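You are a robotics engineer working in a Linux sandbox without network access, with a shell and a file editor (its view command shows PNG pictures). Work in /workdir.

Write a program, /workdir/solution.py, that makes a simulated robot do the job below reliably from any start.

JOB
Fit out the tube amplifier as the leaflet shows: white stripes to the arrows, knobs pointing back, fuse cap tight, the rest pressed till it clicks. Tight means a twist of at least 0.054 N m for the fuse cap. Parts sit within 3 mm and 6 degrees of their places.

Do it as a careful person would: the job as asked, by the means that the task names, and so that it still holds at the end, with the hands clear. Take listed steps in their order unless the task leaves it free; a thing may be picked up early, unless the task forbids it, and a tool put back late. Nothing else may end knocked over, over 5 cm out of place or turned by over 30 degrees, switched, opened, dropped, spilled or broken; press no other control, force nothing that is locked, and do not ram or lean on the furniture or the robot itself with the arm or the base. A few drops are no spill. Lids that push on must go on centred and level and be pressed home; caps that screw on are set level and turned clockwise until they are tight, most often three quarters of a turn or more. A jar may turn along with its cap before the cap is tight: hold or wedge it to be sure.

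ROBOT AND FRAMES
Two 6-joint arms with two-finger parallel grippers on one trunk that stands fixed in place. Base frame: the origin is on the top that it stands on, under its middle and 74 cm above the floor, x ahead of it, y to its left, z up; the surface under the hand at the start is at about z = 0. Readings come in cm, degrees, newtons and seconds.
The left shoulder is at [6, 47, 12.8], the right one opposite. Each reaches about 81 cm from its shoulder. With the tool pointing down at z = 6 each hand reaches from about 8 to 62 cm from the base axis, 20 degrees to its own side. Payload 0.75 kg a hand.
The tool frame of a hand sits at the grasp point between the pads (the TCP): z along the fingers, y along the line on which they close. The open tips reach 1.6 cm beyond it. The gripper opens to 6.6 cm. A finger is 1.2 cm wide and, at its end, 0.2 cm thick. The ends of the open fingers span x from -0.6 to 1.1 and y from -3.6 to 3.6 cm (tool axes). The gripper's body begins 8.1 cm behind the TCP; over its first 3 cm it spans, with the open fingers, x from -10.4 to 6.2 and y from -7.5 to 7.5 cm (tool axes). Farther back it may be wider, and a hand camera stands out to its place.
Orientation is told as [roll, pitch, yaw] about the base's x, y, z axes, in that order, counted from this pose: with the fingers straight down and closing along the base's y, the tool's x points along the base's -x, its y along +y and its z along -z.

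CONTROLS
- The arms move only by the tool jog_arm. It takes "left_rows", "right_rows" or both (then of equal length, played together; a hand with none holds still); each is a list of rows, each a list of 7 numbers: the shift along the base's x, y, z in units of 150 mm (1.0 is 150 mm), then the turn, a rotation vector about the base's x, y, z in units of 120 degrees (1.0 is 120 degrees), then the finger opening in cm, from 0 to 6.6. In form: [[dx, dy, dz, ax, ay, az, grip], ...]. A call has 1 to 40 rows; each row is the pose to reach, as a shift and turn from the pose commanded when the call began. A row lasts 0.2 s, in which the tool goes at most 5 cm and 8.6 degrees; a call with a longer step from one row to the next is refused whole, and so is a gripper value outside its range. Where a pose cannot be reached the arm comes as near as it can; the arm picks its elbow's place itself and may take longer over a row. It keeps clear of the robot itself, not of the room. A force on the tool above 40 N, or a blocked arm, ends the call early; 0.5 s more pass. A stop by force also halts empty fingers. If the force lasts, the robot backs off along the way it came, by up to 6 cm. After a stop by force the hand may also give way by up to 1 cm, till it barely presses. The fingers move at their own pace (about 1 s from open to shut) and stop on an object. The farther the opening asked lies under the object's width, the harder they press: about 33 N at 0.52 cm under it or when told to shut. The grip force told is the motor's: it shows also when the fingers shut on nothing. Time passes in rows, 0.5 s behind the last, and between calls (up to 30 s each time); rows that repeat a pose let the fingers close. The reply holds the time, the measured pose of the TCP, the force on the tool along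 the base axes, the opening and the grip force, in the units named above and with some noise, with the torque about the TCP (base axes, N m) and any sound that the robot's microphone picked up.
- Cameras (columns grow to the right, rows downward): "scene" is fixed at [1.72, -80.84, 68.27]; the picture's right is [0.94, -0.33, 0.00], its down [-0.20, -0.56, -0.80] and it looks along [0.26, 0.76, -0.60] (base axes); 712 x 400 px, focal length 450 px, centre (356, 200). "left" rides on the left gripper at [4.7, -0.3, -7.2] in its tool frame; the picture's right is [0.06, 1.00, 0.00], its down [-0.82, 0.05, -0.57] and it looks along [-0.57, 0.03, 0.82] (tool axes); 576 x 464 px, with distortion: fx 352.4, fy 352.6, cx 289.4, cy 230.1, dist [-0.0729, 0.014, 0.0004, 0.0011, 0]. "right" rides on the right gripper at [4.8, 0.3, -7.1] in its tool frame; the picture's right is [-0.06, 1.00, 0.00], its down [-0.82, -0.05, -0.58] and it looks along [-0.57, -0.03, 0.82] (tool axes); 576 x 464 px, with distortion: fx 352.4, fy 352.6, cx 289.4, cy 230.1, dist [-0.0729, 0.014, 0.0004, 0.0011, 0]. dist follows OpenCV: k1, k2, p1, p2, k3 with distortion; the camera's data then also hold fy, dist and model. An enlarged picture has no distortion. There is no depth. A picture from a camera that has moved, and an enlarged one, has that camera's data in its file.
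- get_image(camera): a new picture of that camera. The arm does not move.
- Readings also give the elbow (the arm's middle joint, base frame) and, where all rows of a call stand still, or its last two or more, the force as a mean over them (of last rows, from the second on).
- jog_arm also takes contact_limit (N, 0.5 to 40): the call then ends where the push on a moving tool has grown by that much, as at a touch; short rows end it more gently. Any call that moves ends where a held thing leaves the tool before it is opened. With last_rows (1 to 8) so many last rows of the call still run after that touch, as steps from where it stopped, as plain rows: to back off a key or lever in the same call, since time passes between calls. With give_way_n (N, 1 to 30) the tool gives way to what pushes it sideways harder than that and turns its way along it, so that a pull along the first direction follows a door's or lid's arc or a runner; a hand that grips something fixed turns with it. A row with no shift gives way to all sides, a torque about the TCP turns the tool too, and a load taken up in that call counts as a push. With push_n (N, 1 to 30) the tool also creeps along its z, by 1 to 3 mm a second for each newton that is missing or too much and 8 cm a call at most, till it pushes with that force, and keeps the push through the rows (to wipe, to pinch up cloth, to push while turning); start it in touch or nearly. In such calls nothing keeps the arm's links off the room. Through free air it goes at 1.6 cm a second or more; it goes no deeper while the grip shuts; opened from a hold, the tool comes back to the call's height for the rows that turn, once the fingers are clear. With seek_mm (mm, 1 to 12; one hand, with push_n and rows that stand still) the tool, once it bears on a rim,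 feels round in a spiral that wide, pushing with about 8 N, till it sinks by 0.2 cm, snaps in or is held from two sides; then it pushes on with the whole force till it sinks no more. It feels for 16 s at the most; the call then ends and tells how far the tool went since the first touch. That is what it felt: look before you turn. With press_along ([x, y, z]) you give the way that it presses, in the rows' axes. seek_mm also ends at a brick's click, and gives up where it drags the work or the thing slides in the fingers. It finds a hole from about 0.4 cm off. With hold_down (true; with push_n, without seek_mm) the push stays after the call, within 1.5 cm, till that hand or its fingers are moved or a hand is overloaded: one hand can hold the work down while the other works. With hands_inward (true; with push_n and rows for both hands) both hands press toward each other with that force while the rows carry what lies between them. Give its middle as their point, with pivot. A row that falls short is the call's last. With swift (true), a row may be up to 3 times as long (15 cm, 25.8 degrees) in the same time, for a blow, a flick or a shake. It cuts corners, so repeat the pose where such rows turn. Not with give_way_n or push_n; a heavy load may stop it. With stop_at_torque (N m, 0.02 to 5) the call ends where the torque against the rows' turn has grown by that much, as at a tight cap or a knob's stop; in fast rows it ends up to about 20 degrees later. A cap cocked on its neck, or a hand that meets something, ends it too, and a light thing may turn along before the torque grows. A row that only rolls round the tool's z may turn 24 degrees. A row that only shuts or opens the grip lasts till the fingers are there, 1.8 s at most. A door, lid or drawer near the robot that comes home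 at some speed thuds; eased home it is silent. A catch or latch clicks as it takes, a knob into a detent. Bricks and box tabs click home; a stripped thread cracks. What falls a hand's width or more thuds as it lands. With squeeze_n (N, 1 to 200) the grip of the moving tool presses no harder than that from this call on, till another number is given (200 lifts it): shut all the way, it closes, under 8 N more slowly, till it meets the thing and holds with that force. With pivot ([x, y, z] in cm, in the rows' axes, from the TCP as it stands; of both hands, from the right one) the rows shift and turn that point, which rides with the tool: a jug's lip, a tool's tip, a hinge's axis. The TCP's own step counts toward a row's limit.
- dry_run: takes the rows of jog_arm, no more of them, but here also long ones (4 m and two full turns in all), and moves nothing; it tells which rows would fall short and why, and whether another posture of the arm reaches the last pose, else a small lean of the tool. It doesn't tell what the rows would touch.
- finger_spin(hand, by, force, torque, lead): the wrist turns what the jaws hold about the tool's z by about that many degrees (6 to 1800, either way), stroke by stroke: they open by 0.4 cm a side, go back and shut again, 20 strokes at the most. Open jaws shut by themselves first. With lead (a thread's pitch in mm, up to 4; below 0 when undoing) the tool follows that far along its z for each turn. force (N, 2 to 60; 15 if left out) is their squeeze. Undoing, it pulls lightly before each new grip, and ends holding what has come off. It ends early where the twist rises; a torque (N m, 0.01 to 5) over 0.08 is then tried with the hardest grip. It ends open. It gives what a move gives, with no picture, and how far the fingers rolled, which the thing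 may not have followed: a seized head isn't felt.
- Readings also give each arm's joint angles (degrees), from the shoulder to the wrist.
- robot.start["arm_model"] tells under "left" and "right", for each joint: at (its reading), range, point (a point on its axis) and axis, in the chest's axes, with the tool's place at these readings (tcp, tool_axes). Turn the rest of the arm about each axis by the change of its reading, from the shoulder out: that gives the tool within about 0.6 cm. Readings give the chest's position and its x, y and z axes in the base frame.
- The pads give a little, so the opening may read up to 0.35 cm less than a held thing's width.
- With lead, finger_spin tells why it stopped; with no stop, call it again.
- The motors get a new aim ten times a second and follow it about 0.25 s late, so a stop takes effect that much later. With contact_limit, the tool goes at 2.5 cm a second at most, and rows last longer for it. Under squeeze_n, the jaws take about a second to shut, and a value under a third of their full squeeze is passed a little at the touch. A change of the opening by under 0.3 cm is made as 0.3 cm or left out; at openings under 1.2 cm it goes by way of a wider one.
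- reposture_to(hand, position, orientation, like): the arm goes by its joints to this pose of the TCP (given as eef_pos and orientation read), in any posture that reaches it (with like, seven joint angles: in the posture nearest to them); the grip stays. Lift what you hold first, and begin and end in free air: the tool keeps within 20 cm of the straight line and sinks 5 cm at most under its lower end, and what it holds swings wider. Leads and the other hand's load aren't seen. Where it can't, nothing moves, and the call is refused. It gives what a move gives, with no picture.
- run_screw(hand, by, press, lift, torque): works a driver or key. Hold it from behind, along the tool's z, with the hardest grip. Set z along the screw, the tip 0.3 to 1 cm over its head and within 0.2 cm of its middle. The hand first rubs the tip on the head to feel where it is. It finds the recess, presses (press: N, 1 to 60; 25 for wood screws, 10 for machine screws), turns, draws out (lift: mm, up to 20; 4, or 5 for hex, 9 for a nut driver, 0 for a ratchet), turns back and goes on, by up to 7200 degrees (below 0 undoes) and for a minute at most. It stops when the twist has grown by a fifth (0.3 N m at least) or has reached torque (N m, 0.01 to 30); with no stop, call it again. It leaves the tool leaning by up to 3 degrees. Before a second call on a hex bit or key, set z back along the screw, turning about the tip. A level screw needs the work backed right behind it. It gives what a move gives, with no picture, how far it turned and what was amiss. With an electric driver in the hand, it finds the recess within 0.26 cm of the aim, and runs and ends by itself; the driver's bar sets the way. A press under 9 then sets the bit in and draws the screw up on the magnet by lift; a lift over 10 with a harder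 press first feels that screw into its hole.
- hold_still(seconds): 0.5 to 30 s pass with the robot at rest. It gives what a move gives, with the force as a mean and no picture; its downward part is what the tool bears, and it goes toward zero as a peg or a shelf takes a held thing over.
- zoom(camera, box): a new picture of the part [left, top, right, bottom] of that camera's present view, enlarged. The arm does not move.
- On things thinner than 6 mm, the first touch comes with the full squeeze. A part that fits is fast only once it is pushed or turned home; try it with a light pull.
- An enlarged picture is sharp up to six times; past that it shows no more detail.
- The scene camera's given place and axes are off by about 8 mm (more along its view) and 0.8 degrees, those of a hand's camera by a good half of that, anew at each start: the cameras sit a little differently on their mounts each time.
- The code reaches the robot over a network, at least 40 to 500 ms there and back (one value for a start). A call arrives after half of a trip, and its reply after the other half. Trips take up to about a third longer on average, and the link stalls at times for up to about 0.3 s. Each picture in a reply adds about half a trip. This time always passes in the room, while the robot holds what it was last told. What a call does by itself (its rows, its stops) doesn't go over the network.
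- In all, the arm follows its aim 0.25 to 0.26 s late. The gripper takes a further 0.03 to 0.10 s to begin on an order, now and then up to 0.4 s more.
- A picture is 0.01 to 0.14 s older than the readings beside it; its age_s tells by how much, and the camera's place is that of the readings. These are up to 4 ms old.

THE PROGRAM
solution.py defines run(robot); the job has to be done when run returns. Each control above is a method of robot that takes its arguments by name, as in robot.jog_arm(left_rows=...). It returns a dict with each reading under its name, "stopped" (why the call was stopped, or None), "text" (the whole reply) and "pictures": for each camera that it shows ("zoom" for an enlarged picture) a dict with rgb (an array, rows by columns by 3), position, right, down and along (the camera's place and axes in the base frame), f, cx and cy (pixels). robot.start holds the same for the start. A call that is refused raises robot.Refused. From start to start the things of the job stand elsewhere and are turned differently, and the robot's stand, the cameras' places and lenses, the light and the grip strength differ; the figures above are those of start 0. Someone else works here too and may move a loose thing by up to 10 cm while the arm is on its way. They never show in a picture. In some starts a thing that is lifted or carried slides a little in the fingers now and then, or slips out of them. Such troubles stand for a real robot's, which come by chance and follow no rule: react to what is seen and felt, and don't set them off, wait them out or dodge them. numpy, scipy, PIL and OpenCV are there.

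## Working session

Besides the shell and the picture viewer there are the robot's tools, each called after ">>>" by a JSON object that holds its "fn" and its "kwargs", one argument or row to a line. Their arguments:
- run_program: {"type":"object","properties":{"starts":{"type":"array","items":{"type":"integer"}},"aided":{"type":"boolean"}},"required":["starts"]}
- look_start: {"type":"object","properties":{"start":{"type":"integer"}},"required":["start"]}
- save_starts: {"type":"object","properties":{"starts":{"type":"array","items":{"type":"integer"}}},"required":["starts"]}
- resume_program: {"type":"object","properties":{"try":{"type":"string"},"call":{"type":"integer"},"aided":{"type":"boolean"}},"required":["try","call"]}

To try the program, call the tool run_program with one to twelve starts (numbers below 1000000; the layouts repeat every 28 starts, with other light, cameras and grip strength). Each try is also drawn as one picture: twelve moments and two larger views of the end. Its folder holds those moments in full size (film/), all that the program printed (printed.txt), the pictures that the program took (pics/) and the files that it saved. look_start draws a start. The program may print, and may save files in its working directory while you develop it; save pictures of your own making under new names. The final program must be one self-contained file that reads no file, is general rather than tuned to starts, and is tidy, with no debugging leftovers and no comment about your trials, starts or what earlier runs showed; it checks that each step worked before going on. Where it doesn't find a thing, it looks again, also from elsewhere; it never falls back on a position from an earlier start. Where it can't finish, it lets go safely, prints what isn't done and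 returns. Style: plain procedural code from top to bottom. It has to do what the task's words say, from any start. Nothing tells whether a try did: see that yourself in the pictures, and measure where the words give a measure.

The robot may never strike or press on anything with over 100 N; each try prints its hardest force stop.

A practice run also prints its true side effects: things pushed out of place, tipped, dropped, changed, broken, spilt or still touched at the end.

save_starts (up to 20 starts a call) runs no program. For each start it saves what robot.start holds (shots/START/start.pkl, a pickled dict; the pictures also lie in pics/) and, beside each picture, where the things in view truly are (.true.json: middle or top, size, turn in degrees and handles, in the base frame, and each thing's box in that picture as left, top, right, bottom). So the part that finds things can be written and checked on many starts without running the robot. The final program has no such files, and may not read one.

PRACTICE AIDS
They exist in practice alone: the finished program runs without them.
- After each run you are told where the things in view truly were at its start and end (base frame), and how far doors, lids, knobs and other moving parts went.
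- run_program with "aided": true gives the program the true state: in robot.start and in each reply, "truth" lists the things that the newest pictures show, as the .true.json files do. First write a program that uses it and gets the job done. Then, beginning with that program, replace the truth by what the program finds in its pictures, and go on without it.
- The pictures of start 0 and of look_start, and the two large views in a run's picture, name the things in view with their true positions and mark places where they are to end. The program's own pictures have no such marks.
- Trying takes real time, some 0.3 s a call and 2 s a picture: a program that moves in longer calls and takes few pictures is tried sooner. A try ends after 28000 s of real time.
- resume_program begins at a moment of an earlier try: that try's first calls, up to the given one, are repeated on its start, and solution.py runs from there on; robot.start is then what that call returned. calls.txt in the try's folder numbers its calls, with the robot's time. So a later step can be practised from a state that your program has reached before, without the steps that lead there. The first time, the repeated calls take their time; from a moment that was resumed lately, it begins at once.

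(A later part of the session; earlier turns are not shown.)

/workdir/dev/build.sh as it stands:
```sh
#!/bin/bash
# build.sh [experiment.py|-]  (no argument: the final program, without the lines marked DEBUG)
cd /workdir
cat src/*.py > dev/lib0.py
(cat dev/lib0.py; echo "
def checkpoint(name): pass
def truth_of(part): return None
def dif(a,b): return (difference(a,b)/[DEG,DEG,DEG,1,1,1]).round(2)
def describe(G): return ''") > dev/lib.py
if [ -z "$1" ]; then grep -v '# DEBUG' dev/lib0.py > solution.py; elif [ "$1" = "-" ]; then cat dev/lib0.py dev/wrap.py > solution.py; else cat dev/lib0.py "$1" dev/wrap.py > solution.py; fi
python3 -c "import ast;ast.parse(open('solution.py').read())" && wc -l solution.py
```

```bash
cd /workdir && cat src/12_handling.py src/11_planning.py
```

```text
# ---------------------------------------------------------------- handling

PADS = np.array([0, 0, 1.0])  # where the fingers bear on a part, in the tool frame
NO_FURTHER = {'left': 0, 'right': 0}  # the costs to go where any grasp will do


def centred(in_tool):
    """A part's pose in the tool frame once the pads have squared it up between them."""
    axis, spot = in_tool[:3, Z], apply(in_tool, (0, 0, apply(inverse(in_tool), PADS)[Z]))
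    if abs(axis[Y]) > 0.7:
        return in_tool
    square = nudge(np.r_[np.cross(axis, unit(axis * (1, 0, 1))), 0, 0, 0])
    return shift(spot[X], 0, spot[Z]) @ square @ shift(*-spot) @ in_tool


def reach_for(hand, pose):
    q = joints_for(hand, pose)[0]
    if joint_margin(q) < -3 * DEG:
        raise Setback(f'the {hand} arm does not reach there')
    travel(hand, q)


def ease_to(hand, goal, stride=0.8):
    """Go a short way in a straight line and settle there; meeting anything is a setback."""
    if glide(hand, goal, stride)['stopped']:
        raise Setback(f'the {hand} hand was stopped on its way')
    settle(hand, goal)


def close_on(hand, part, grasp, width, spare=SPARE):
    """Go up to a part, make sure of its pose with the hand's own camera, and shut the fingers on it."""
    kind, pose = part['kind'], pose_of(part)
    world['tried'].append(pose @ grasp)
    set_fingers(hand, width + SPARE)
    reach_for(hand, pose @ grasp @ shift(0, 0, -BACK_OFF))
    picture = take_picture(hand, apply(pose, middle_of(kind)), size_of(kind) + 1)
    pose = pose_of(part)
    freedom = free_on_top(0.1) if part['holder'] is None else free_in_fingers(tool_pose(part['holder']), 0.05)
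    seen, fit = fit_edges(kind, pose, [picture], freedom, surroundings(without=[part]))
    print('  relook', round(fit, 2), difference(pose, seen)[3:].round(2))  # DEBUG
    if fit < 0.4:
        raise Setback(f'the {kind} is not where it was')
    try:
        if spare < SPARE:
            set_fingers(hand, width + spare)
        ease_to(hand, seen @ grasp @ shift(0, 0, -2.5))
        ease_to(hand, seen @ grasp)
        held = set_fingers(hand, 0)
        if not max(width - 0.6, width / 2) < held < width + 0.6:
            raise Setback(f'the fingers shut to {held:.1f} cm, which is not the {kind}')
    except Setback:
        set_fingers(hand, width + spare)
        glide(hand, seen @ grasp @ shift(0, 0, -BACK_OFF))
        raise
    part.update(holder=hand, width=held, mark=min(part['mark'], KNOWN), in_tool=centred(inverse(tool_pose(hand)) @ seen))


def let_go(hand, back=BACK_OFF):
    """Open the fingers a little and draw them back along themselves."""
    set_fingers(hand, world[hand]['width'] + SPARE)
    glide(hand, tool_pose(hand) @ shift(0, 0, -back), stride=1.0)


def best_pick(kind, pose, solids, to_go=NO_FURTHER):
    """The least cost of getting a resting part home, and the hand, grasp, width and spare opening to begin with."""
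    grasps, widths, misfit = grasps_of(kind)
    choices = []
    for hand in HANDS:
        costs = pick_costs(hand, pose @ grasps, widths + SPARE, solids) + np.minimum(to_go[hand], misfit + SET_DOWN_COST[kind])
        choices.append((costs.min(), hand, grasps[costs.argmin()], widths[costs.argmin()], SPARE))
    if min(choice[0] for choice in choices) > SET_DOWN_COST[kind] + 2:
        grasps, widths = pinches_of(kind)
        for hand in HANDS:
            costs = pick_costs(hand, pose @ grasps, widths + SPARE / 2, solids, 0.55, -0.15) + SET_DOWN_COST[kind] + 2
            choices.append((costs.min(), hand, grasps[costs.argmin()], widths[costs.argmin()], SPARE / 2))
    return min(choices, key=lambda choice: choice[0])


def pick_up(part, to_go=NO_FURTHER):
    cost, hand, *grip = best_pick(part['kind'], part['pose'], surroundings(without=[part]), to_go)
    if cost >= HOPELESS:
        world['in_vain'][part['kind']].append(apply(part['pose'], middle_of(part['kind'])))
        raise Setback(f"there is no way to take the {part['kind']}")
    print('  pick', hand, describe(grip[0]), grip[2], cost.round(1))  # DEBUG
    rest(OTHER[hand])
    close_on(hand, part, *grip)
    glide(hand, shift(0, 0, 4) @ tool_pose(hand), stride=0.8)


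def free_spot(part, to_go):
    """A pose on the table from which a held part is easy to take anew, and how high over it the hand has to stop."""
    kind, hand, solids, count = part['kind'], part['holder'], surroundings(), 4000
    spots = TABLE_SPOTS[(np.abs(TABLE_SPOTS[:, :2] - (27, 0)) < (23, 32)).all(1)]
    spots = spots[gap_at(spots + (0, 0, 1), solids) > min(size_of(kind) + 1.5, 3.9)]
    rests = rest_poses(kind)
    rests = rests[usual(kind, rests) | (kind in SHORT_PARTS)]
    headings, spins = turn(Z, RANDOM.uniform(0, 2 * np.pi, (2, count)))
    poses = shift(*RANDOM.choice(spots, count).T) @ headings @ RANDOM.choice(rests, count) @ spins
    poses = poses[gap_to_solids(carry(poses, part_balls(kind)), solids) > 1.5]
    for short in (0, 0.5, 1.2):  # the fingers may reach lower than the part does
        tools = shift(0, 0, short) @ poses @ inverse(part['in_tool'])
        costs = pick_costs(hand, tools, np.full(len(poses), part['width'] + SPARE), solids, 0.55) + 4 * ~usual(kind, poses)
        if costs.min() < HOPELESS:
            break
    else:
        raise Setback(f'there is no place to set the {kind} down')
    out_of_reach = np.maximum(length(poses[:, :2, 3] - SHOULDER[OTHER[hand]][:2]) - 55, 0)
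    solids += [solid for job in JOBS for solid in part_solids(job[0], seat_of(job))]
    some, totals = np.argsort(costs + 0.3 * out_of_reach + RANDOM.uniform(0, 1, len(poses)))[:80], []
    for i in some:
        totals.append(costs[i] + min(best_pick(kind, poses[i], solids, to_go)[0], 100))
        if len(totals) >= 16 and min(totals) < costs.min() + SET_DOWN_COST[kind]:
            break
    return poses[some[np.argmin(totals)]], short


def hover(part, pose, height, leeway=1):
    """Hold a part over a pose and measure it there; tells whether it sits in the fingers about as was thought."""
    planned = over(part, pose, height)
    rest(OTHER[part['holder']])
    reach_for(part['holder'], planned)
    measure_held(part)
    change = difference(planned, over(part, pose, height)) / leeway
    return length(change[:3]) < 12 * DEG and length(change[3:]) < 0.8


def set_down(part, to_go=NO_FURTHER):
    kind, hand, (pose, short) = part['kind'], part['holder'], free_spot(part, to_go)
    print('  set down', pose[:3, 3], pose[Z, Z].round(1), short)  # DEBUG
    if not hover(part, pose, short + 4, leeway=2):
        raise Setback(f'the {kind} has shifted in the fingers')
    ease_to(hand, over(part, pose, short + 0.8))
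    press(hand, over(part, pose, short), apply(part['in_tool'], middle_of(kind)), 7)
    ease_off(hand)
    part.update(holder=None, pose=pose)
    let_go(hand)


def taking_costs(part, to_go):
    """The cost of getting a held part home through the other hand, for each grasp of that hand."""
    grasps, widths, _ = grasps_of(part['kind'])
    return crowding(inverse(part['in_tool']), part['width'], grasps, widths) + to_go[OTHER[part['holder']]]


def hand_over(part, to_go):
    """Pass a held part to the other hand; tells whether there was a way to."""
    kind, giver = part['kind'], part['holder']
    taker, (grasps, widths, _) = OTHER[giver], grasps_of(kind)
    for measured in (False, True):
        costs = taking_costs(part, to_go)
        for best in np.argsort(costs)[:12]:
            place = meeting(giver, inverse(part['in_tool']), grasps[best], kind, (part['width'], widths[best]))
            if place is not None and costs[best] < HOPELESS:
                break
        else:
            return False
        rest(taker)
        reach_for(giver, place @ inverse(part['in_tool']))
        if not measured:
            measure_held(part)
    print('  pass', taker, describe(grasps[best]), costs[best].round(1), place[:3, 3].round())  # DEBUG
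    close_on(taker, part, grasps[best], widths[best])
    let_go(giver, 6)
    rest(giver)
    return True


def show_mark(part):
    """Hold a part up in free air with its mark towards the other hand's camera, and measure it there."""
    kind, hand = part['kind'], part['holder']
    for azimuth, roll in zip(RANDOM.normal(0, 20 * DEG, 20), RANDOM.uniform(0, 2 * np.pi, 20)):
        viewer = cameras_looking(middle_of(kind), 20, 70 * DEG, azimuth, roll) @ inverse(world[OTHER[hand]]['mount'])
        place = meeting(hand, inverse(part['in_tool']), viewer, kind, (part['width'], OPEN))
        if place is not None:
            reach_for(hand, place @ inverse(part['in_tool']))
            measure_held(part)
            break
    if part['mark'] == UNKNOWN:
        part['in_tool'] = part['in_tool'] @ turn(Z, 100 * DEG)
    else:
        part['mark'] = CHECKED


def grip_of(part):
    """The grasp in which a part is held and its width, each as a list of one."""
    return inverse(part['in_tool'])[None], np.array([part['width']])


def best_seat(part, job):
    """The cost of fitting a held part as it is held, and its seat, turned to suit the arm where that is free."""
    kind = part['kind']
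    seats = seat_of(job) @ turn(Z, np.zeros(1) if kind in MARKS else TURNS)
    costs = fit_costs(part['holder'], kind, seats, *grip_of(part), surroundings())
    return costs.min(), seats[costs.argmin()]


def bring_over(part, job):
    """Get a part into a hand that can fit it and hold it, measured, over its seat; gives the seat."""
    kind, to_go = part['kind'], costs_to_go(part, job)
    for _ in range(8):
        if part['holder'] is None:
            measure_resting(part)
            pick_up(part, to_go)
        cost, seat = best_seat(part, job)
        passing, setting_down = taking_costs(part, to_go).min(), SET_DOWN_COST[kind]
        if cost < min(passing, setting_down):
            print('  hover', part['holder'], cost.round(1))  # DEBUG
            as_thought = hover(part, seat, ENTRY[kind] + HOVER)
            if kind in MARKS and part['mark'] != CHECKED and covering(kind, *grip_of(part)) < 0.7:
                show_mark(part)
            elif as_thought:
                return seat
        elif passing > setting_down or not hand_over(part, to_go):
            set_down(part, to_go)
    raise Setback(f'no grasp of the {kind} that would fit it has come about')


# ---------------------------------------------------------------- choosing grasps
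# A grasp is the tool's pose in the part's frame. Those of a kind form a grid: the height at which the
# pads meet the part, the tool's tilt away from coming down the axis, and its turn about the axis.

GRIP_HEIGHTS = {'capacitor': (2, 3.3, 4.6, 5.8), 'rectifier': (1.1, 5.7, 9.2), 'power': (1, 3.2, 4.8, 6.4),
                'preamp': (0.8, 1.6, 2.5, 3.4), 'shield': (0.9, 2.2, 3.6, 5), 'fuse': (0.4, 1.0, 1.6, 2.2, 2.8),
                'cap': (1.3, 2.1), 'jewel': (0.95,), 'knob': (1.5,)}
TILTS, TURNS = np.arange(-165, 181, 15) * DEG, np.arange(0, 360, 15) * DEG
SPARE = 1.2  # how much wider than a part the fingers open
BACK_OFF = 5.0  # from how far the fingers go straight up to a part
HOVER = 1.4  # how high over its first touch a part is measured
MOST_LEAN = {'cap': 10}  # degrees from the vertical at which a hand may fit a part
HAND_OVER_COST, HOPELESS = 2.5, 1000.0
SET_DOWN_COST = {kind: 6.0 if kind in SHORT_PARTS else 14.0 for kind in OUTLINES}


def grasps_of(kind):
    """All grasps of a kind, the widths that they grip, and how ill they suit the part itself."""
    if kind not in world['grasps']:
        height, tilt, azimuth = grid(GRIP_HEIGHTS[kind], TILTS, TURNS)
        radius = radius_at(kind, height)
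        beyond = np.clip(radius - 0.45, 0.25, 0.8)
        grasps = turn(Z, azimuth) @ shift(0, 0, height) @ turn(Y, np.pi + tilt) @ shift(0, 0, beyond - FINGER_TIP)
        cost = np.zeros(len(grasps))
        for i in range(0, len(grasps), len(TURNS)):
            gap = gap_between(carry(grasps[i], gripper_balls(2 * radius[i])), part_balls(kind))
            body = gap_between(carry(grasps[i], BODY_BALLS), part_balls(kind))
            cost[i:i + len(TURNS)] = 0 if gap > -0.12 and body > 0.8 else HOPELESS
        world['grasps'][kind] = grasps, 2 * radius, cost
    return world['grasps'][kind]


def pinches_of(kind):
    """Shallow grasps for getting a part out of a tight spot, from the side or end to end, and their widths."""
    heights = outline(kind)[0]
    ends = (0.4, heights[-1] - 1.2) if kind in ('preamp', 'shield') else ()
    height, tilt, azimuth = grid(GRIP_HEIGHTS[kind] + ends, TILTS, np.arange(0, 360, 10) * DEG)
    grasps, widths = turn(Z, azimuth) @ shift(0, 0, height) @ turn(Y, np.pi + tilt), 2 * radius_at(kind, height)
    if np.ptp(heights) < OPEN - 0.5:
        azimuth, side, aside = grid(np.arange(0, 360, 10) * DEG, (-90 * DEG, 90 * DEG), (-0.4, -0.2, 0, 0.2, 0.4))
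        lengthwise = shift(*middle_of(kind)) @ turn(Z, azimuth) @ turn(X, side) @ shift(aside - 0.1, 0, 0)
        grasps, widths = np.vstack([grasps, lengthwise]), np.r_[widths, np.full(len(side), np.ptp(heights))]
    grasps = grasps @ shift(0, 0, 0.3 - FINGER_TIP)
    clear = gap_between(carry(grasps, BODY_BALLS), part_balls(kind)) > 0.8
    for width in np.unique(widths):
        clear[widths == width] &= gap_between(carry(grasps[widths == width], finger_balls(width)), part_balls(kind)) > -0.12
    return grasps[clear], widths[clear]


def reach_costs(hand, tools, openings, solids, moves, least_gap=0.12):
    """The cost of having the open hand at each tool pose and at each of the moves' (n, 3) offsets from it."""
    q, ok = joints_for(hand, tools)
    gap, margin = np.full(len(tools), 4.0), joint_margin(q)
    for move in [np.zeros(3)] + moves:
        moved, reached = joints_for(hand, shift(*move.T) @ tools)
        ok &= reached & (np.abs(moved - q).max(-1) < 45 * DEG)
        margin = np.minimum(margin, joint_margin(moved))
        for opening in np.unique(openings[ok]):
            some = np.flatnonzero(ok & (openings == opening))
            gap[some] = np.minimum(gap[some], clearance(hand, moved[some], solids, opening, other=False))
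        ok &= gap > least_gap
    awkward = np.maximum(1 - np.c_[margin, q[:, 2] - 30 * DEG, q[:, 4]] / np.radians((12, 25, 30)), 0).sum(1)
    for count, tried in enumerate(world['tried'], 1):
        awkward += 2 * count * np.exp(-np.square(difference(tried, tools) / np.repeat((0.6, 4), 3)).sum(-1))
    return np.where(ok & (margin > 2 * DEG), 0.4 / np.maximum(gap - least_gap + 0.12, 0.1) + 1.5 * awkward, HOPELESS)


def pick_costs(hand, tools, openings, solids, most_roll=0.3, least_gap=0.12):
    """The cost of taking a resting part up, or of setting one down, with each of the tool poses."""
    back, up = -tools[:, :3, Z], np.array([0, 0, 1.0])
    closing, lean = np.abs(tools[:, Z, Y]), angle_between(back, up)
    cost = np.full(len(tools), HOPELESS)
    some = (closing < most_roll) & (lean < 92 * DEG)
    if some.any():
        cost[some] = reach_costs(hand, tools[some], openings[some], solids, [2 * back[some], BACK_OFF * back[some], 4 * up], least_gap)
    return cost + 2 * closing + 0.5 * lean ** 2


def covering(kind, grasps, widths):
    """How much a finger is in the way of a look at the part's mark (0 to 1), for each of the grasps."""
    gaps = np.full(len(widths), np.inf)
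    for width in np.unique(widths) if kind in MARKS else ():
        (low, _), (high, radius), _ = MARKS[kind]
        fingers = carry(grasps[widths == width], finger_balls(width, dense=True))
        gaps[widths == width] = gap_between(fingers, np.array([[radius + 0.6, 0, (low + high) / 2, 0]]))
    return np.clip(1.6 - 2 * gaps, 0, 1)


def fit_costs(hand, kind, seats, grasps, widths, solids):
    """The cost of bringing a part to its seat, for each of the seat's poses or each of the grasps."""
    tools = seats @ grasps
    back, up = -tools[:, :3, Z], np.array([0, 0, 1.0])
    lean = angle_between(back, up)
    cost = np.full(len(tools), HOPELESS)
    some = lean < MOST_LEAN.get(kind, 92) * DEG
    rise = (ENTRY[kind] + HOVER) * up
    if some.any():
        openings = np.broadcast_to(widths + SPARE, some.shape)[some]
        cost[some] = reach_costs(hand, tools[some], openings, solids, [rise / 2, rise, 3 * back[some]])
    return cost + 1.5 * lean ** 2 + (1.5 if kind == 'knob' else 10) * covering(kind, grasps, widths)


def crowding(grasp, width, grasps, widths):
    """The cost of passing a part from one grasp to each of the others."""
    giver, gap = carry(grasp, gripper_balls(width + SPARE / 2)), np.zeros(len(grasps))
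    for other in np.unique(widths):
        gap[widths == other] = gap_between(carry(grasps[widths == other], gripper_balls(other + SPARE / 2)), giver)
    return np.where(gap > 0.3, HAND_OVER_COST + 0.8 / np.maximum(gap, 0.1), HOPELESS)


def passing_costs(kind):
    """The cost of passing a part from each of its grasps to each other one."""
    if kind not in world['passes']:
        grasps, widths, misfit = grasps_of(kind)
        costs = np.full((len(grasps), len(grasps)), HOPELESS, np.float16)
        for first in np.flatnonzero(misfit == 0)[::len(TURNS)]:
            row = crowding(grasps[first], widths[first], grasps, widths).reshape(-1, len(TURNS))
            costs[first:first + len(TURNS)] = [np.roll(row, step, 1).ravel() for step in range(len(TURNS))]
        world['passes'] = {kind: costs}
    return world['passes'][kind]


def any_turn(costs):
    """For each grasp, the least cost of those that differ from it only by a turn about the part's axis."""
    return np.repeat(costs.reshape(-1, len(TURNS)).min(1), len(TURNS))


def costs_to_go(part, job):
    """For each hand and grasp, the least cost of getting the part home from there."""
    kind, solids = part['kind'], surroundings(without=[part])
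    grasps, widths, misfit = grasps_of(kind)
    to_go = {hand: fit_costs(hand, kind, seat_of(job), grasps, widths, solids) + misfit for hand in HANDS}
    if kind not in MARKS:
        to_go = {hand: any_turn(to_go[hand]) for hand in HANDS}
    for _ in range(3):
        for hand in HANDS:
            useful = to_go[OTHER[hand]] < HOPELESS
            if useful.any():
                passed = (passing_costs(kind)[:, useful] + np.float32(to_go[OTHER[hand]][useful])).min(1)
                to_go[hand] = np.minimum(to_go[hand], passed + misfit)
    return to_go


def meeting(giver, held, taken, kind, widths):
    """A pose in free air at which one hand can take a part over from the other, or None."""
    count, taker, solids = 2500, OTHER[giver], surroundings()
    poses = frame(Rotation.random(count, RANDOM).as_matrix(), RANDOM.uniform((18, -12, 18), (46, 12, 36), (count, 3)))
    poses = poses @ shift(*-middle_of(kind))
    stances = [(giver, held, widths[0]), (taker, taken, widths[1])]
    stances += [(hand, grasp @ shift(0, 0, -6), width) for hand, grasp, width in stances]
    q, ok = zip(*(joints_for(hand, poses @ grasp) for hand, grasp, _ in stances))
    q = np.array(q)
    ease = np.minimum(joint_margin(q).min(0), q[..., 4].min(0) - 15 * DEG)
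    some = np.flatnonzero(np.all(ok, 0) & (ease > 4 * DEG) & (np.abs(q[:2] - q[2:]).max((0, 2)) < 40 * DEG))
    cost = 0.08 * poses[:, Z, 3] - 3 * np.minimum(ease, 20 * DEG) + 0.15 * length(q[:2] - REST).sum(0)
    some = some[np.argsort(cost[some])[:60]]
    if len(some) == 0:
        return None
    balls = [arm_balls(hand, joints[some], width + SPARE) for (hand, _, width), joints in zip(stances, q)]
    clear = gap_to_solids(carry(poses[some], part_balls(kind)), solids) > 2.5
    for i, (hand, _, width) in enumerate(stances):
        clear &= clearance(hand, q[i][some], solids, width + SPARE, other=False) > 2
        clear &= gap_between(balls[i][:, -ARM_BALL_COUNT:], balls[1 - i % 2]) > 2.5
    return poses[some[clear][0]] if clear.any() else None
```

```bash
cd /workdir && cat src/03_motion.py src/09_setup.py
```

```text
# ---------------------------------------------------------------- motion

REST = np.array([0, -40, 110, 0, 100, 0]) * DEG
REST_ROWS = 4  # rows that the joints need to creep to their aim


def take_readings(reply):
    """Note where the arms are."""
    for hand in HANDS:
        arm = world[hand]
        q = np.array(reply[hand + '_joint angles'])[[0, 1, 3, 4, 5, 6]] * DEG * JOINT_SIGN[hand]
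        told = frame(Rotation.from_euler('xyz', reply[hand + '_orientation'], degrees=True).as_matrix()
                     @ FINGERS_DOWN[:3, :3], reply[hand + '_eef_pos'])
        arm['q'] = refine_joints(hand, q, told, (0.05 * DEG, 0.01))
        arm['width'] = reply[hand + '_width']
        arm['force'] = np.array(reply[hand + '_force'])
    heard = reply.get('heard', '')
    if 'snap' in heard or 'pop' in heard:  # a part that has snapped in pops when it comes out again
        world['clicked'] = heard.rfind('snap') > heard.rfind('pop')
    for part in world['parts']:
        if part['holder'] is not None and world[part['holder']]['width'] < 0.5 * part['width']:
            forget(part)
            raise Setback(f"the {part['kind']} slipped out of the fingers")
    return reply


def forget(part):
    """Note where a part has got away; it may now lie anywhere."""
    world['lost'][part['kind']] = pose_of(part)[:3, 3] * (1, 1, 0)
    world['parts'] = [other for other in world['parts'] if other is not part]


def sag_at(q):
    """How far the soft joints give under the arm's weight."""
    fore = q[..., 1] + q[..., 2]
    hand_reach = np.sin(fore) * np.cos(q[..., 4]) + np.cos(fore) * np.sin(q[..., 4]) * np.cos(q[..., 3])
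    elbow = 0.55 * np.sin(fore) + 0.11 * hand_reach
    sag = np.zeros(q.shape)
    sag[..., 1], sag[..., 2] = elbow + np.sin(q[..., 1] + 0.2), 1.15 * elbow
    return sag * DEG


def within_play(q, lead):
    """As much of a lead as the joints' friction, which grows with their load, can hold back."""
    play = JOINT_PLAY + 0.42 * np.abs(sag_at(q))
    return np.clip(lead, -play, play)


def command_for(hand, q, lead):
    """The pose to command so that the joints come to rest at q."""
    return links(hand, q + lead - sag_at(q))[2]


def jog(hand, path, strain=None, **options):
    """Command a list of joint positions, each joint leading by its play in the way that it goes.

    `strain` is how far beyond that the joints are commanded in order to push on something.
    """
    arm = world[hand]
    leads = [arm['lead']]
    for q, step in zip(path, np.diff([arm['q']] + list(path), axis=0)):
        leads.append(within_play(q, leads[-1] + 8 * step))
    ramp = np.minimum(np.arange(1, len(path) + 1) / max(len(path) - 2, 1), 1)[:, None]
    beyond = leads[1:] + arm['strain'] + ramp * ((0 if strain is None else strain) - arm['strain'])
    steps = difference(command_for(hand, arm['q'], arm['lead'] + arm['strain']), command_for(hand, np.array(path), beyond))
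    rows = np.c_[steps[:, 3:] / 15, steps[:, :3] / (120 * DEG), np.full(len(steps), arm['grip'])]
    arm.update(lead=np.zeros(6), strain=np.zeros(6))
    reply = take_readings(world['robot'].jog_arm(**{hand + '_rows': rows.tolist()}, **options))
    reply['cut_short'] = bool(reply['stopped']) or 'out of reach' in reply['text']
    if not reply['cut_short']:
        arm['lead'] = within_play(arm['q'], path[-1] + leads[-1] - arm['q'])
        arm['strain'] = (path[-1] + beyond[-1] - arm['q'] - arm['lead']) * (strain is not None)
    return reply


def strain_for(hand, point, force):
    """How far the soft joints have to be commanded beyond where they are to bear on a point with a force."""
    q, riding = world[hand]['q'], apply(inverse(tool_pose(hand)), point)
    levers = (apply(tool_pose(hand, q + 1e-4 * np.eye(6)), riding) - point) / 1e-4
    return levers @ force / 100 / JOINT_STIFFNESS


def in_steps(hand, start, goal, stride):
    """Joint positions on the straight way from start (left out) to goal, at most a stride of the tool apart."""
    fine = start + (goal - start) * np.linspace(0, 1, 21)[:, None]
    tools = links(hand, fine)[2]
    steps = difference(tools[:-1], tools[1:])
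    count = int(20 * max(length(steps[:, 3:]).max() / stride, length(steps[:, :3]).max() / (6.5 * DEG))) + 1
    return start + (goal - start) * np.linspace(0, 1, count + 1)[1:, None]


def go_towards(hand, goal, stride=3.5):
    """Go to a joint position in a straight line, as far as the robot lets the arm; gives the last reply."""
    for _ in range(8):
        path = list(in_steps(hand, world[hand]['q'], goal, stride))
        reply = jog(hand, [(world[hand]['q'] + path[0]) / 2] + path[:24] + path[:24][-1:] * REST_ROWS)
        if reply['stopped']:
            raise Setback(f"the {hand} arm was stopped: {reply['stopped']}")
        if len(path) <= 24 or reply['cut_short']:
            break
    return reply


def follow(hand, corners):
    """Go through the joint positions; where the robot holds the arm back, go back and keep farther off from then on."""
    for corner in corners:
        world[hand]['trail'].append(world[hand]['q'])
        reply = go_towards(hand, corner)
        off = difference(tool_pose(hand), tool_pose(hand, corner))
        if length(off[:3]) > 8 * DEG or length(off[3:]) > 3.5:
            world['berth'] += 0.7 * ('other arm' in reply['text'])
            go_towards(hand, world[hand]['trail'].pop())
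            raise Setback(f'the {hand} arm fell short of its aim')


def way_is_clear(hand, start, goal, solids, margin):
    path, load = in_steps(hand, start, goal, 1.2), load_of(hand)
    return all(clearance(hand, some, solids, load=load).min() > margin for some in (path[len(path) // 12::6], path))


def find_way(hand, start, goal, margin=1.5):
    """Corners of a free way between two joint positions, through a roadmap whose edges are tried when needed."""
    solids, load, ends = surroundings(), load_of(hand), np.array([start, goal])
    margins = np.minimum(margin, 0.8 * clearance(hand, ends, solids, load=load) - 0.02)
    if way_is_clear(hand, start, goal, solids, margin):
        return [goal]
    tools = tool_pose(hand, ends)[:, None]
    steps = np.array([2, 5, 10, 16])
    escapes = np.concatenate([shift(0, 0, steps) @ tools, tools @ shift(0, 0, -steps)], 1).reshape(-1, 4, 4)
    escapes, ok = joints_for(hand, escapes)
    share, spread = RANDOM.uniform(0, 1, (300, 1)).round(1), RANDOM.uniform(5, 40, (300, 1)) * DEG
    scatter = start + share * (goal - start) + spread * RANDOM.normal([0, -0.4, -0.2, 0, 0, 0], 0.7, (300, 6))
    nodes = np.vstack([escapes[ok], np.clip(scatter, JOINT_LOW, JOINT_HIGH)])
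    nodes = np.vstack([ends, nodes[clearance(hand, nodes, solids, load=load) > margin + 0.2]])
    margins = np.r_[margins, np.full(len(nodes) - 2, margin)]
    cost = length((nodes[:, None] - nodes) * [2, 2, 1.5, 0.7, 0.7, 0.5]) ** 1.4 + 0.15
    tried = np.zeros(cost.shape, bool)
    for _ in range(150):
        before, route = dijkstra(cost, indices=1, return_predecessors=True)[1], [0]
        while route[-1] > -1 and route[-1] != 1:
            route.append(before[route[-1]])
        if route[-1] != 1:
            break
        for a, b in zip(route, route[1:]):
            if not tried[a, b] and not way_is_clear(hand, nodes[a], nodes[b], solids, min(margins[a], margins[b])):
                cost[a, b] = cost[b, a] = np.inf
                break
            tried[a, b] = True
        else:
            return shortened(hand, list(nodes[route]), solids, margin)
    return None


def shortened(hand, corners, solids, margin):
    """The corners after the first, without those that can be cut."""
    kept = corners[:1]
    for corner, after in zip(corners[1:], corners[2:]):
        if not way_is_clear(hand, kept[-1], after, solids, margin):
            kept.append(corner)
    return kept[1:] + corners[-1:]


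def back_up(hand):
    """Take back the last leg that an arm has travelled, if that is still free."""
    trail = world[hand]['trail']
    if trail and way_is_clear(hand, world[hand]['q'], trail[-1], surroundings(), 0.7):
        follow(hand, trail[-1:])
        del trail[-2:]


def travel(hand, goal):
    """Go to a joint position round whatever is in the way; if need be, the other arm makes room or this one backs up."""
    for attempt in range(10):
        way = find_way(hand, world[hand]['q'], goal)
        if way is not None:
            follow(hand, way)
            return
        if np.abs(world[OTHER[hand]]['q'] - REST).max() > 5 * DEG and goal is not REST:
            travel(OTHER[hand], REST)
        elif attempt > 1:
            back_up(hand)
    raise Setback(f'there is no free way for the {hand} arm')


def line_to(hand, goal, stride):
    """Joint positions that lead the tool in a straight line from where it is to a pose."""
    start = tool_pose(hand)
    step = difference(start, goal)
    count = int(max(length(step[3:]) / stride, length(step[:3]) / (5 * DEG))) + 1
    share = np.linspace(0, 1, count + 1)[1:, None]
    poses = frame(nudge(step * share)[:, :3, :3] @ start[:3, :3], start[:3, 3] + step[3:] * share)
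    path = joints_for(hand, poses)[0]
    if np.abs(np.diff(np.vstack([world[hand]['q'], path]), axis=0)).max() > 35 * DEG or joint_margin(path[-1]) < -5 * DEG:
        raise Setback(f'the {hand} arm cannot go straight there')
    return list(path)


def glide(hand, goal, stride=1.5, **options):
    """Move the tool in a straight line."""
    path = line_to(hand, goal, stride)
    return jog(hand, path + path[-1:] * REST_ROWS, **options)


def settle(hand, goal, point=(0, 0, 0)):
    """Correct the tool's pose till a point that rides with it is near enough, asking less with each try."""
    for enough in (0.07, 0.08, 0.11, 0.16, 0.24, 0.33, 0.45):
        now = tool_pose(hand)
        off = max(length(apply(goal, point) - apply(now, point)), 5 * length(difference(now, goal)[:3]))
        if off < enough or (off < 0.35 and length(world[hand]['force']) > 9):
            return
        if length(world[hand]['force']) > 20 or glide(hand, goal)['stopped']:
            break
    raise Setback(f'the {hand} hand is held up on its way')


def set_fingers(hand, opening, **options):
    """Open or shut the fingers and wait for them; gives the width that they reach."""
    world[hand]['grip'] = float(np.clip(opening, 0, OPEN))
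    jog(hand, [world[hand]['q']] * 3, **options)
    return world[hand]['width']


# ---------------------------------------------------------------- getting ready

OVERVIEW = np.array([(24, 42), (46, 36), (46, 10), (26, 20), (26, 2), (6, 4), (8, 22), (16, 32)])  # the left camera's aims


def wipe_slate():
    """Forget what was heard and what was tried for the last part."""
    world.update(clicked=False, tried=[], misses=[], berth=0.8)


def begin(robot):
    """Start from the robot's own figures and from a table on which anything may stand."""
    world.clear()
    world.update(robot=robot, parts=[], calibrated=False, back=62, grasps={}, passes={}, marks=deck_marks(draw_deck()))
    world.update(lost={}, in_vain={kind: [] for kind in OUTLINES})
    wipe_slate()
    world['fixtures'] = [box(shift(32, 0, 7), (26, 45, 7)), leaflet_solid(shift(40, 0, 0), 45)]
    for hand in HANDS:
        world[hand] = dict(base=np.eye(4), fingers=np.eye(4), offset=np.zeros(6), lead=np.zeros(6), strain=np.zeros(6),
                           told_shift=np.zeros(3), grip=OPEN, trail=[], lens=robot.start['pictures'][hand])
    take_readings(robot.start)
    for hand in HANDS:
        arm = world[hand]
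        arm['mount'] = arm['told_mount'] = inverse(tool_pose(hand)) @ told_camera_pose(arm['lens'])


def leaflet_solid(foot, half_width):
    """The leaning leaflet, from the pose of its lower edge (x pointing away from the robot)."""
    return box(foot @ turn(Y, LEAFLET_LEAN) @ shift(1, 0, 15), (1, half_width, 15.5))


def look_down_on(hand, target, distance):
    """Bring a hand's camera over a place, as squarely as it can; tells whether it could."""
    slant, azimuth, roll, nearer = grid(np.arange(0, 41, 10) * DEG, np.arange(0, 360, 45) * DEG, np.arange(0, 360, 20) * DEG, (0, 7))
    index, q = viewpoints(hand, cameras_looking(target, distance - nearer, slant, azimuth, roll))
    if len(index) > 0:
        travel(hand, q[np.argmin(8 * slant[index] + 0.5 * nearer[index] + length(q - world[hand]['q']) + length(q - REST))])
    return len(index) > 0


def photograph_table(scatter):
    """Pictures of the whole table, and of where parts got away; `scatter` moves the viewpoints, for another look."""
    pictures = []
    for hand in HANDS:
        rest(hand)
    for hand, side in zip(HANDS, (1, -1)):
        aims = [((x, side * y, 0), 37) for x, y in OVERVIEW + RANDOM.uniform(-scatter, scatter, OVERVIEW.shape)]
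        for target, distance in aims + [(place, 27) for place in world['lost'].values() if side * place[Y] > -15]:
            if look_down_on(hand, target, distance):
                pictures.append(take_picture(hand))
        rest(hand)
    return pictures


def photograph_chassis(hand, count=8):
    """Pictures of the deck in postures that differ as much as they can."""
    slant, azimuth, roll, distance = RANDOM.uniform((0, 0, 0, 22), (52 * DEG, 2 * np.pi, 2 * np.pi, 36), (4000, 4)).T
    target = apply(world['chassis'], (0, -3, DECK))
    cameras = cameras_looking(target, distance, slant, azimuth, roll)
    cameras = cameras[apply(inverse(world['chassis']), cameras[:, :3, 3])[:, Y] < 8]
    q = viewpoints(hand, cameras, margin=3)[1]
    q = q[(joint_margin(q) > 6 * DEG) & (q[:, 4] > 25 * DEG)]
    if len(q) < count:
        raise Setback(f'the {hand} camera cannot get round the chassis')
    weights, chosen = np.array([3, 2, 1.5, 1, 1.5, 0.7]), [q[0]]
    while len(chosen) < count:
        chosen.append(q[length((q[:, None] - chosen) * weights).min(1).argmax()])
    pictures = []
    while chosen:
        travel(hand, chosen.pop(length(np.array(chosen) - world[hand]['q']).argmin()))
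        pictures.append(take_picture(hand))
    travel(hand, REST)
    return pictures


def sightings_in(pictures):
    found = [(picture, read_marks(picture, inverse(world['chassis']) @ picture['pose'])) for picture in pictures]
    return [(picture, marks[1], marks[2]) for picture, marks in found if marks is not None]


def follow_chassis():
    """Look whether the chassis has been shifted, and move it and the parts on it to where it is; gives the pictures."""
    pictures, before = [], world['chassis']
    for hand in HANDS:
        if load_of(hand) is None:
            for along in (-7, 7):
                if look_down_on(hand, apply(before, (along, -7, DECK)), 28):
                    pictures.append(take_picture(hand))
            rest(hand)
    if not sightings_in(pictures) and (found := find_chassis(pictures)) is not None:
        world['chassis'] = found
    sightings, rough = sightings_in(pictures), world['chassis']

    def moved(step):
        return rough @ shift(step[X], step[Y], 0) @ turn(Z, 3 * DEG * step[Z])

    def residuals(step):
        return np.concatenate([project(picture, apply(moved(step), places)) - pixels for picture, places, pixels in sightings]).ravel()

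    world['chassis'] = moved(solve(residuals, 3)[0]) if sightings else before
    print('  chassis', [len(places) for _, places, _ in sightings], dif(before, world['chassis']))  # DEBUG
    for part in world['parts']:
        if part['job']:
            part['pose'] = world['chassis'] @ inverse(before) @ part['pose']
    return pictures


def find_fingertips(hand, pictures):
    """Move the hand's tool frame to where its camera shows the middle between the open fingers."""
    arm = world[hand]
    image = np.percentile([picture['rgb'].mean(2) for picture in pictures], 75, axis=0).astype(np.float32)

    def edge(x, y, places, way):
        points = np.stack(np.broadcast_arrays(x, y, FINGER_TIP), -1)
        light = cv2.GaussianBlur(sample(image, project(arm['lens'], points, arm['mount'])).mean(1), (0, 0), 3).ravel()
        return places[(way * np.gradient(light)).argmax()]

    xs, ys, tips = np.arange(0.3, 1.4, 0.01), np.arange(2.8, 3.8, 0.01), []
    for side in (-1, 1):
        y = side * edge(np.linspace(0.25, 0.5, 6), side * ys[:, None], ys, -1)
        tips.append((edge(xs[:, None], y + side * np.linspace(0.1, 0.25, 6), xs, 1) - 0.7, y, 0))
    arm['fingers'] = shift(*np.mean(tips, 0))
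    arm['mount'] = inverse(arm['fingers']) @ arm['mount']


def relate_camera(hand, pictures):
    """Split the told places of a hand's camera into a mount on the tool and a fixed shift in the base frame."""
    tools = links(hand, np.array([picture['read'] for picture in pictures]))[2]
    places = np.array([picture['position'] for picture in pictures]) - tools[:, :3, 3]
    system = np.vstack([np.c_[tool[:3, :3], np.eye(3)] for tool in tools] + [0.15 * np.eye(6)[3:]])
    values = np.linalg.lstsq(system, np.r_[places.ravel(), 0, 0, 0], rcond=None)[0]
    world[hand]['told_mount'][:3, 3], world[hand]['told_shift'] = values[:3], values[3:]


def calibrate_on_chassis(overview):
    """Find the chassis and calibrate both arms on it; the overview pictures get their true poses."""
    world['chassis'] = find_chassis(overview)
    if world['chassis'] is None:
        raise Setback('the chassis is not to be seen')
    pictures = photograph_chassis('left') + photograph_chassis('right') + overview
    by_hand = {hand: [picture for picture in pictures if picture['hand'] == hand] for hand in HANDS}
    for hand in HANDS:
        relate_camera(hand, by_hand[hand])
    for calibrating in (True, True, False):
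        for picture in pictures:
            place_picture(picture)
        if calibrating:
            sightings = sightings_in(pictures)
            misfit = calibrate(sightings)
    if misfit > 0.8 or min(sum(picture['hand'] == hand for picture, _, _ in sightings) for hand in HANDS) < 6:
        raise Setback('the pictures of the chassis do not fit together')
    world['calibrated'] = True
    for hand in HANDS:
        find_fingertips(hand, by_hand[hand])
        learn_wood(hand, overview)
        print(hand, world[hand]['told_mount'][:3, 3], world[hand]['told_shift'], world[hand]['fingers'][:3, 3])  # DEBUG
    print(f'calibrated on {len(sightings)} pictures to {misfit:.2f} px')
```

```bash
cd /workdir && dev/build.sh -
```

```text
2624 solution.py
```

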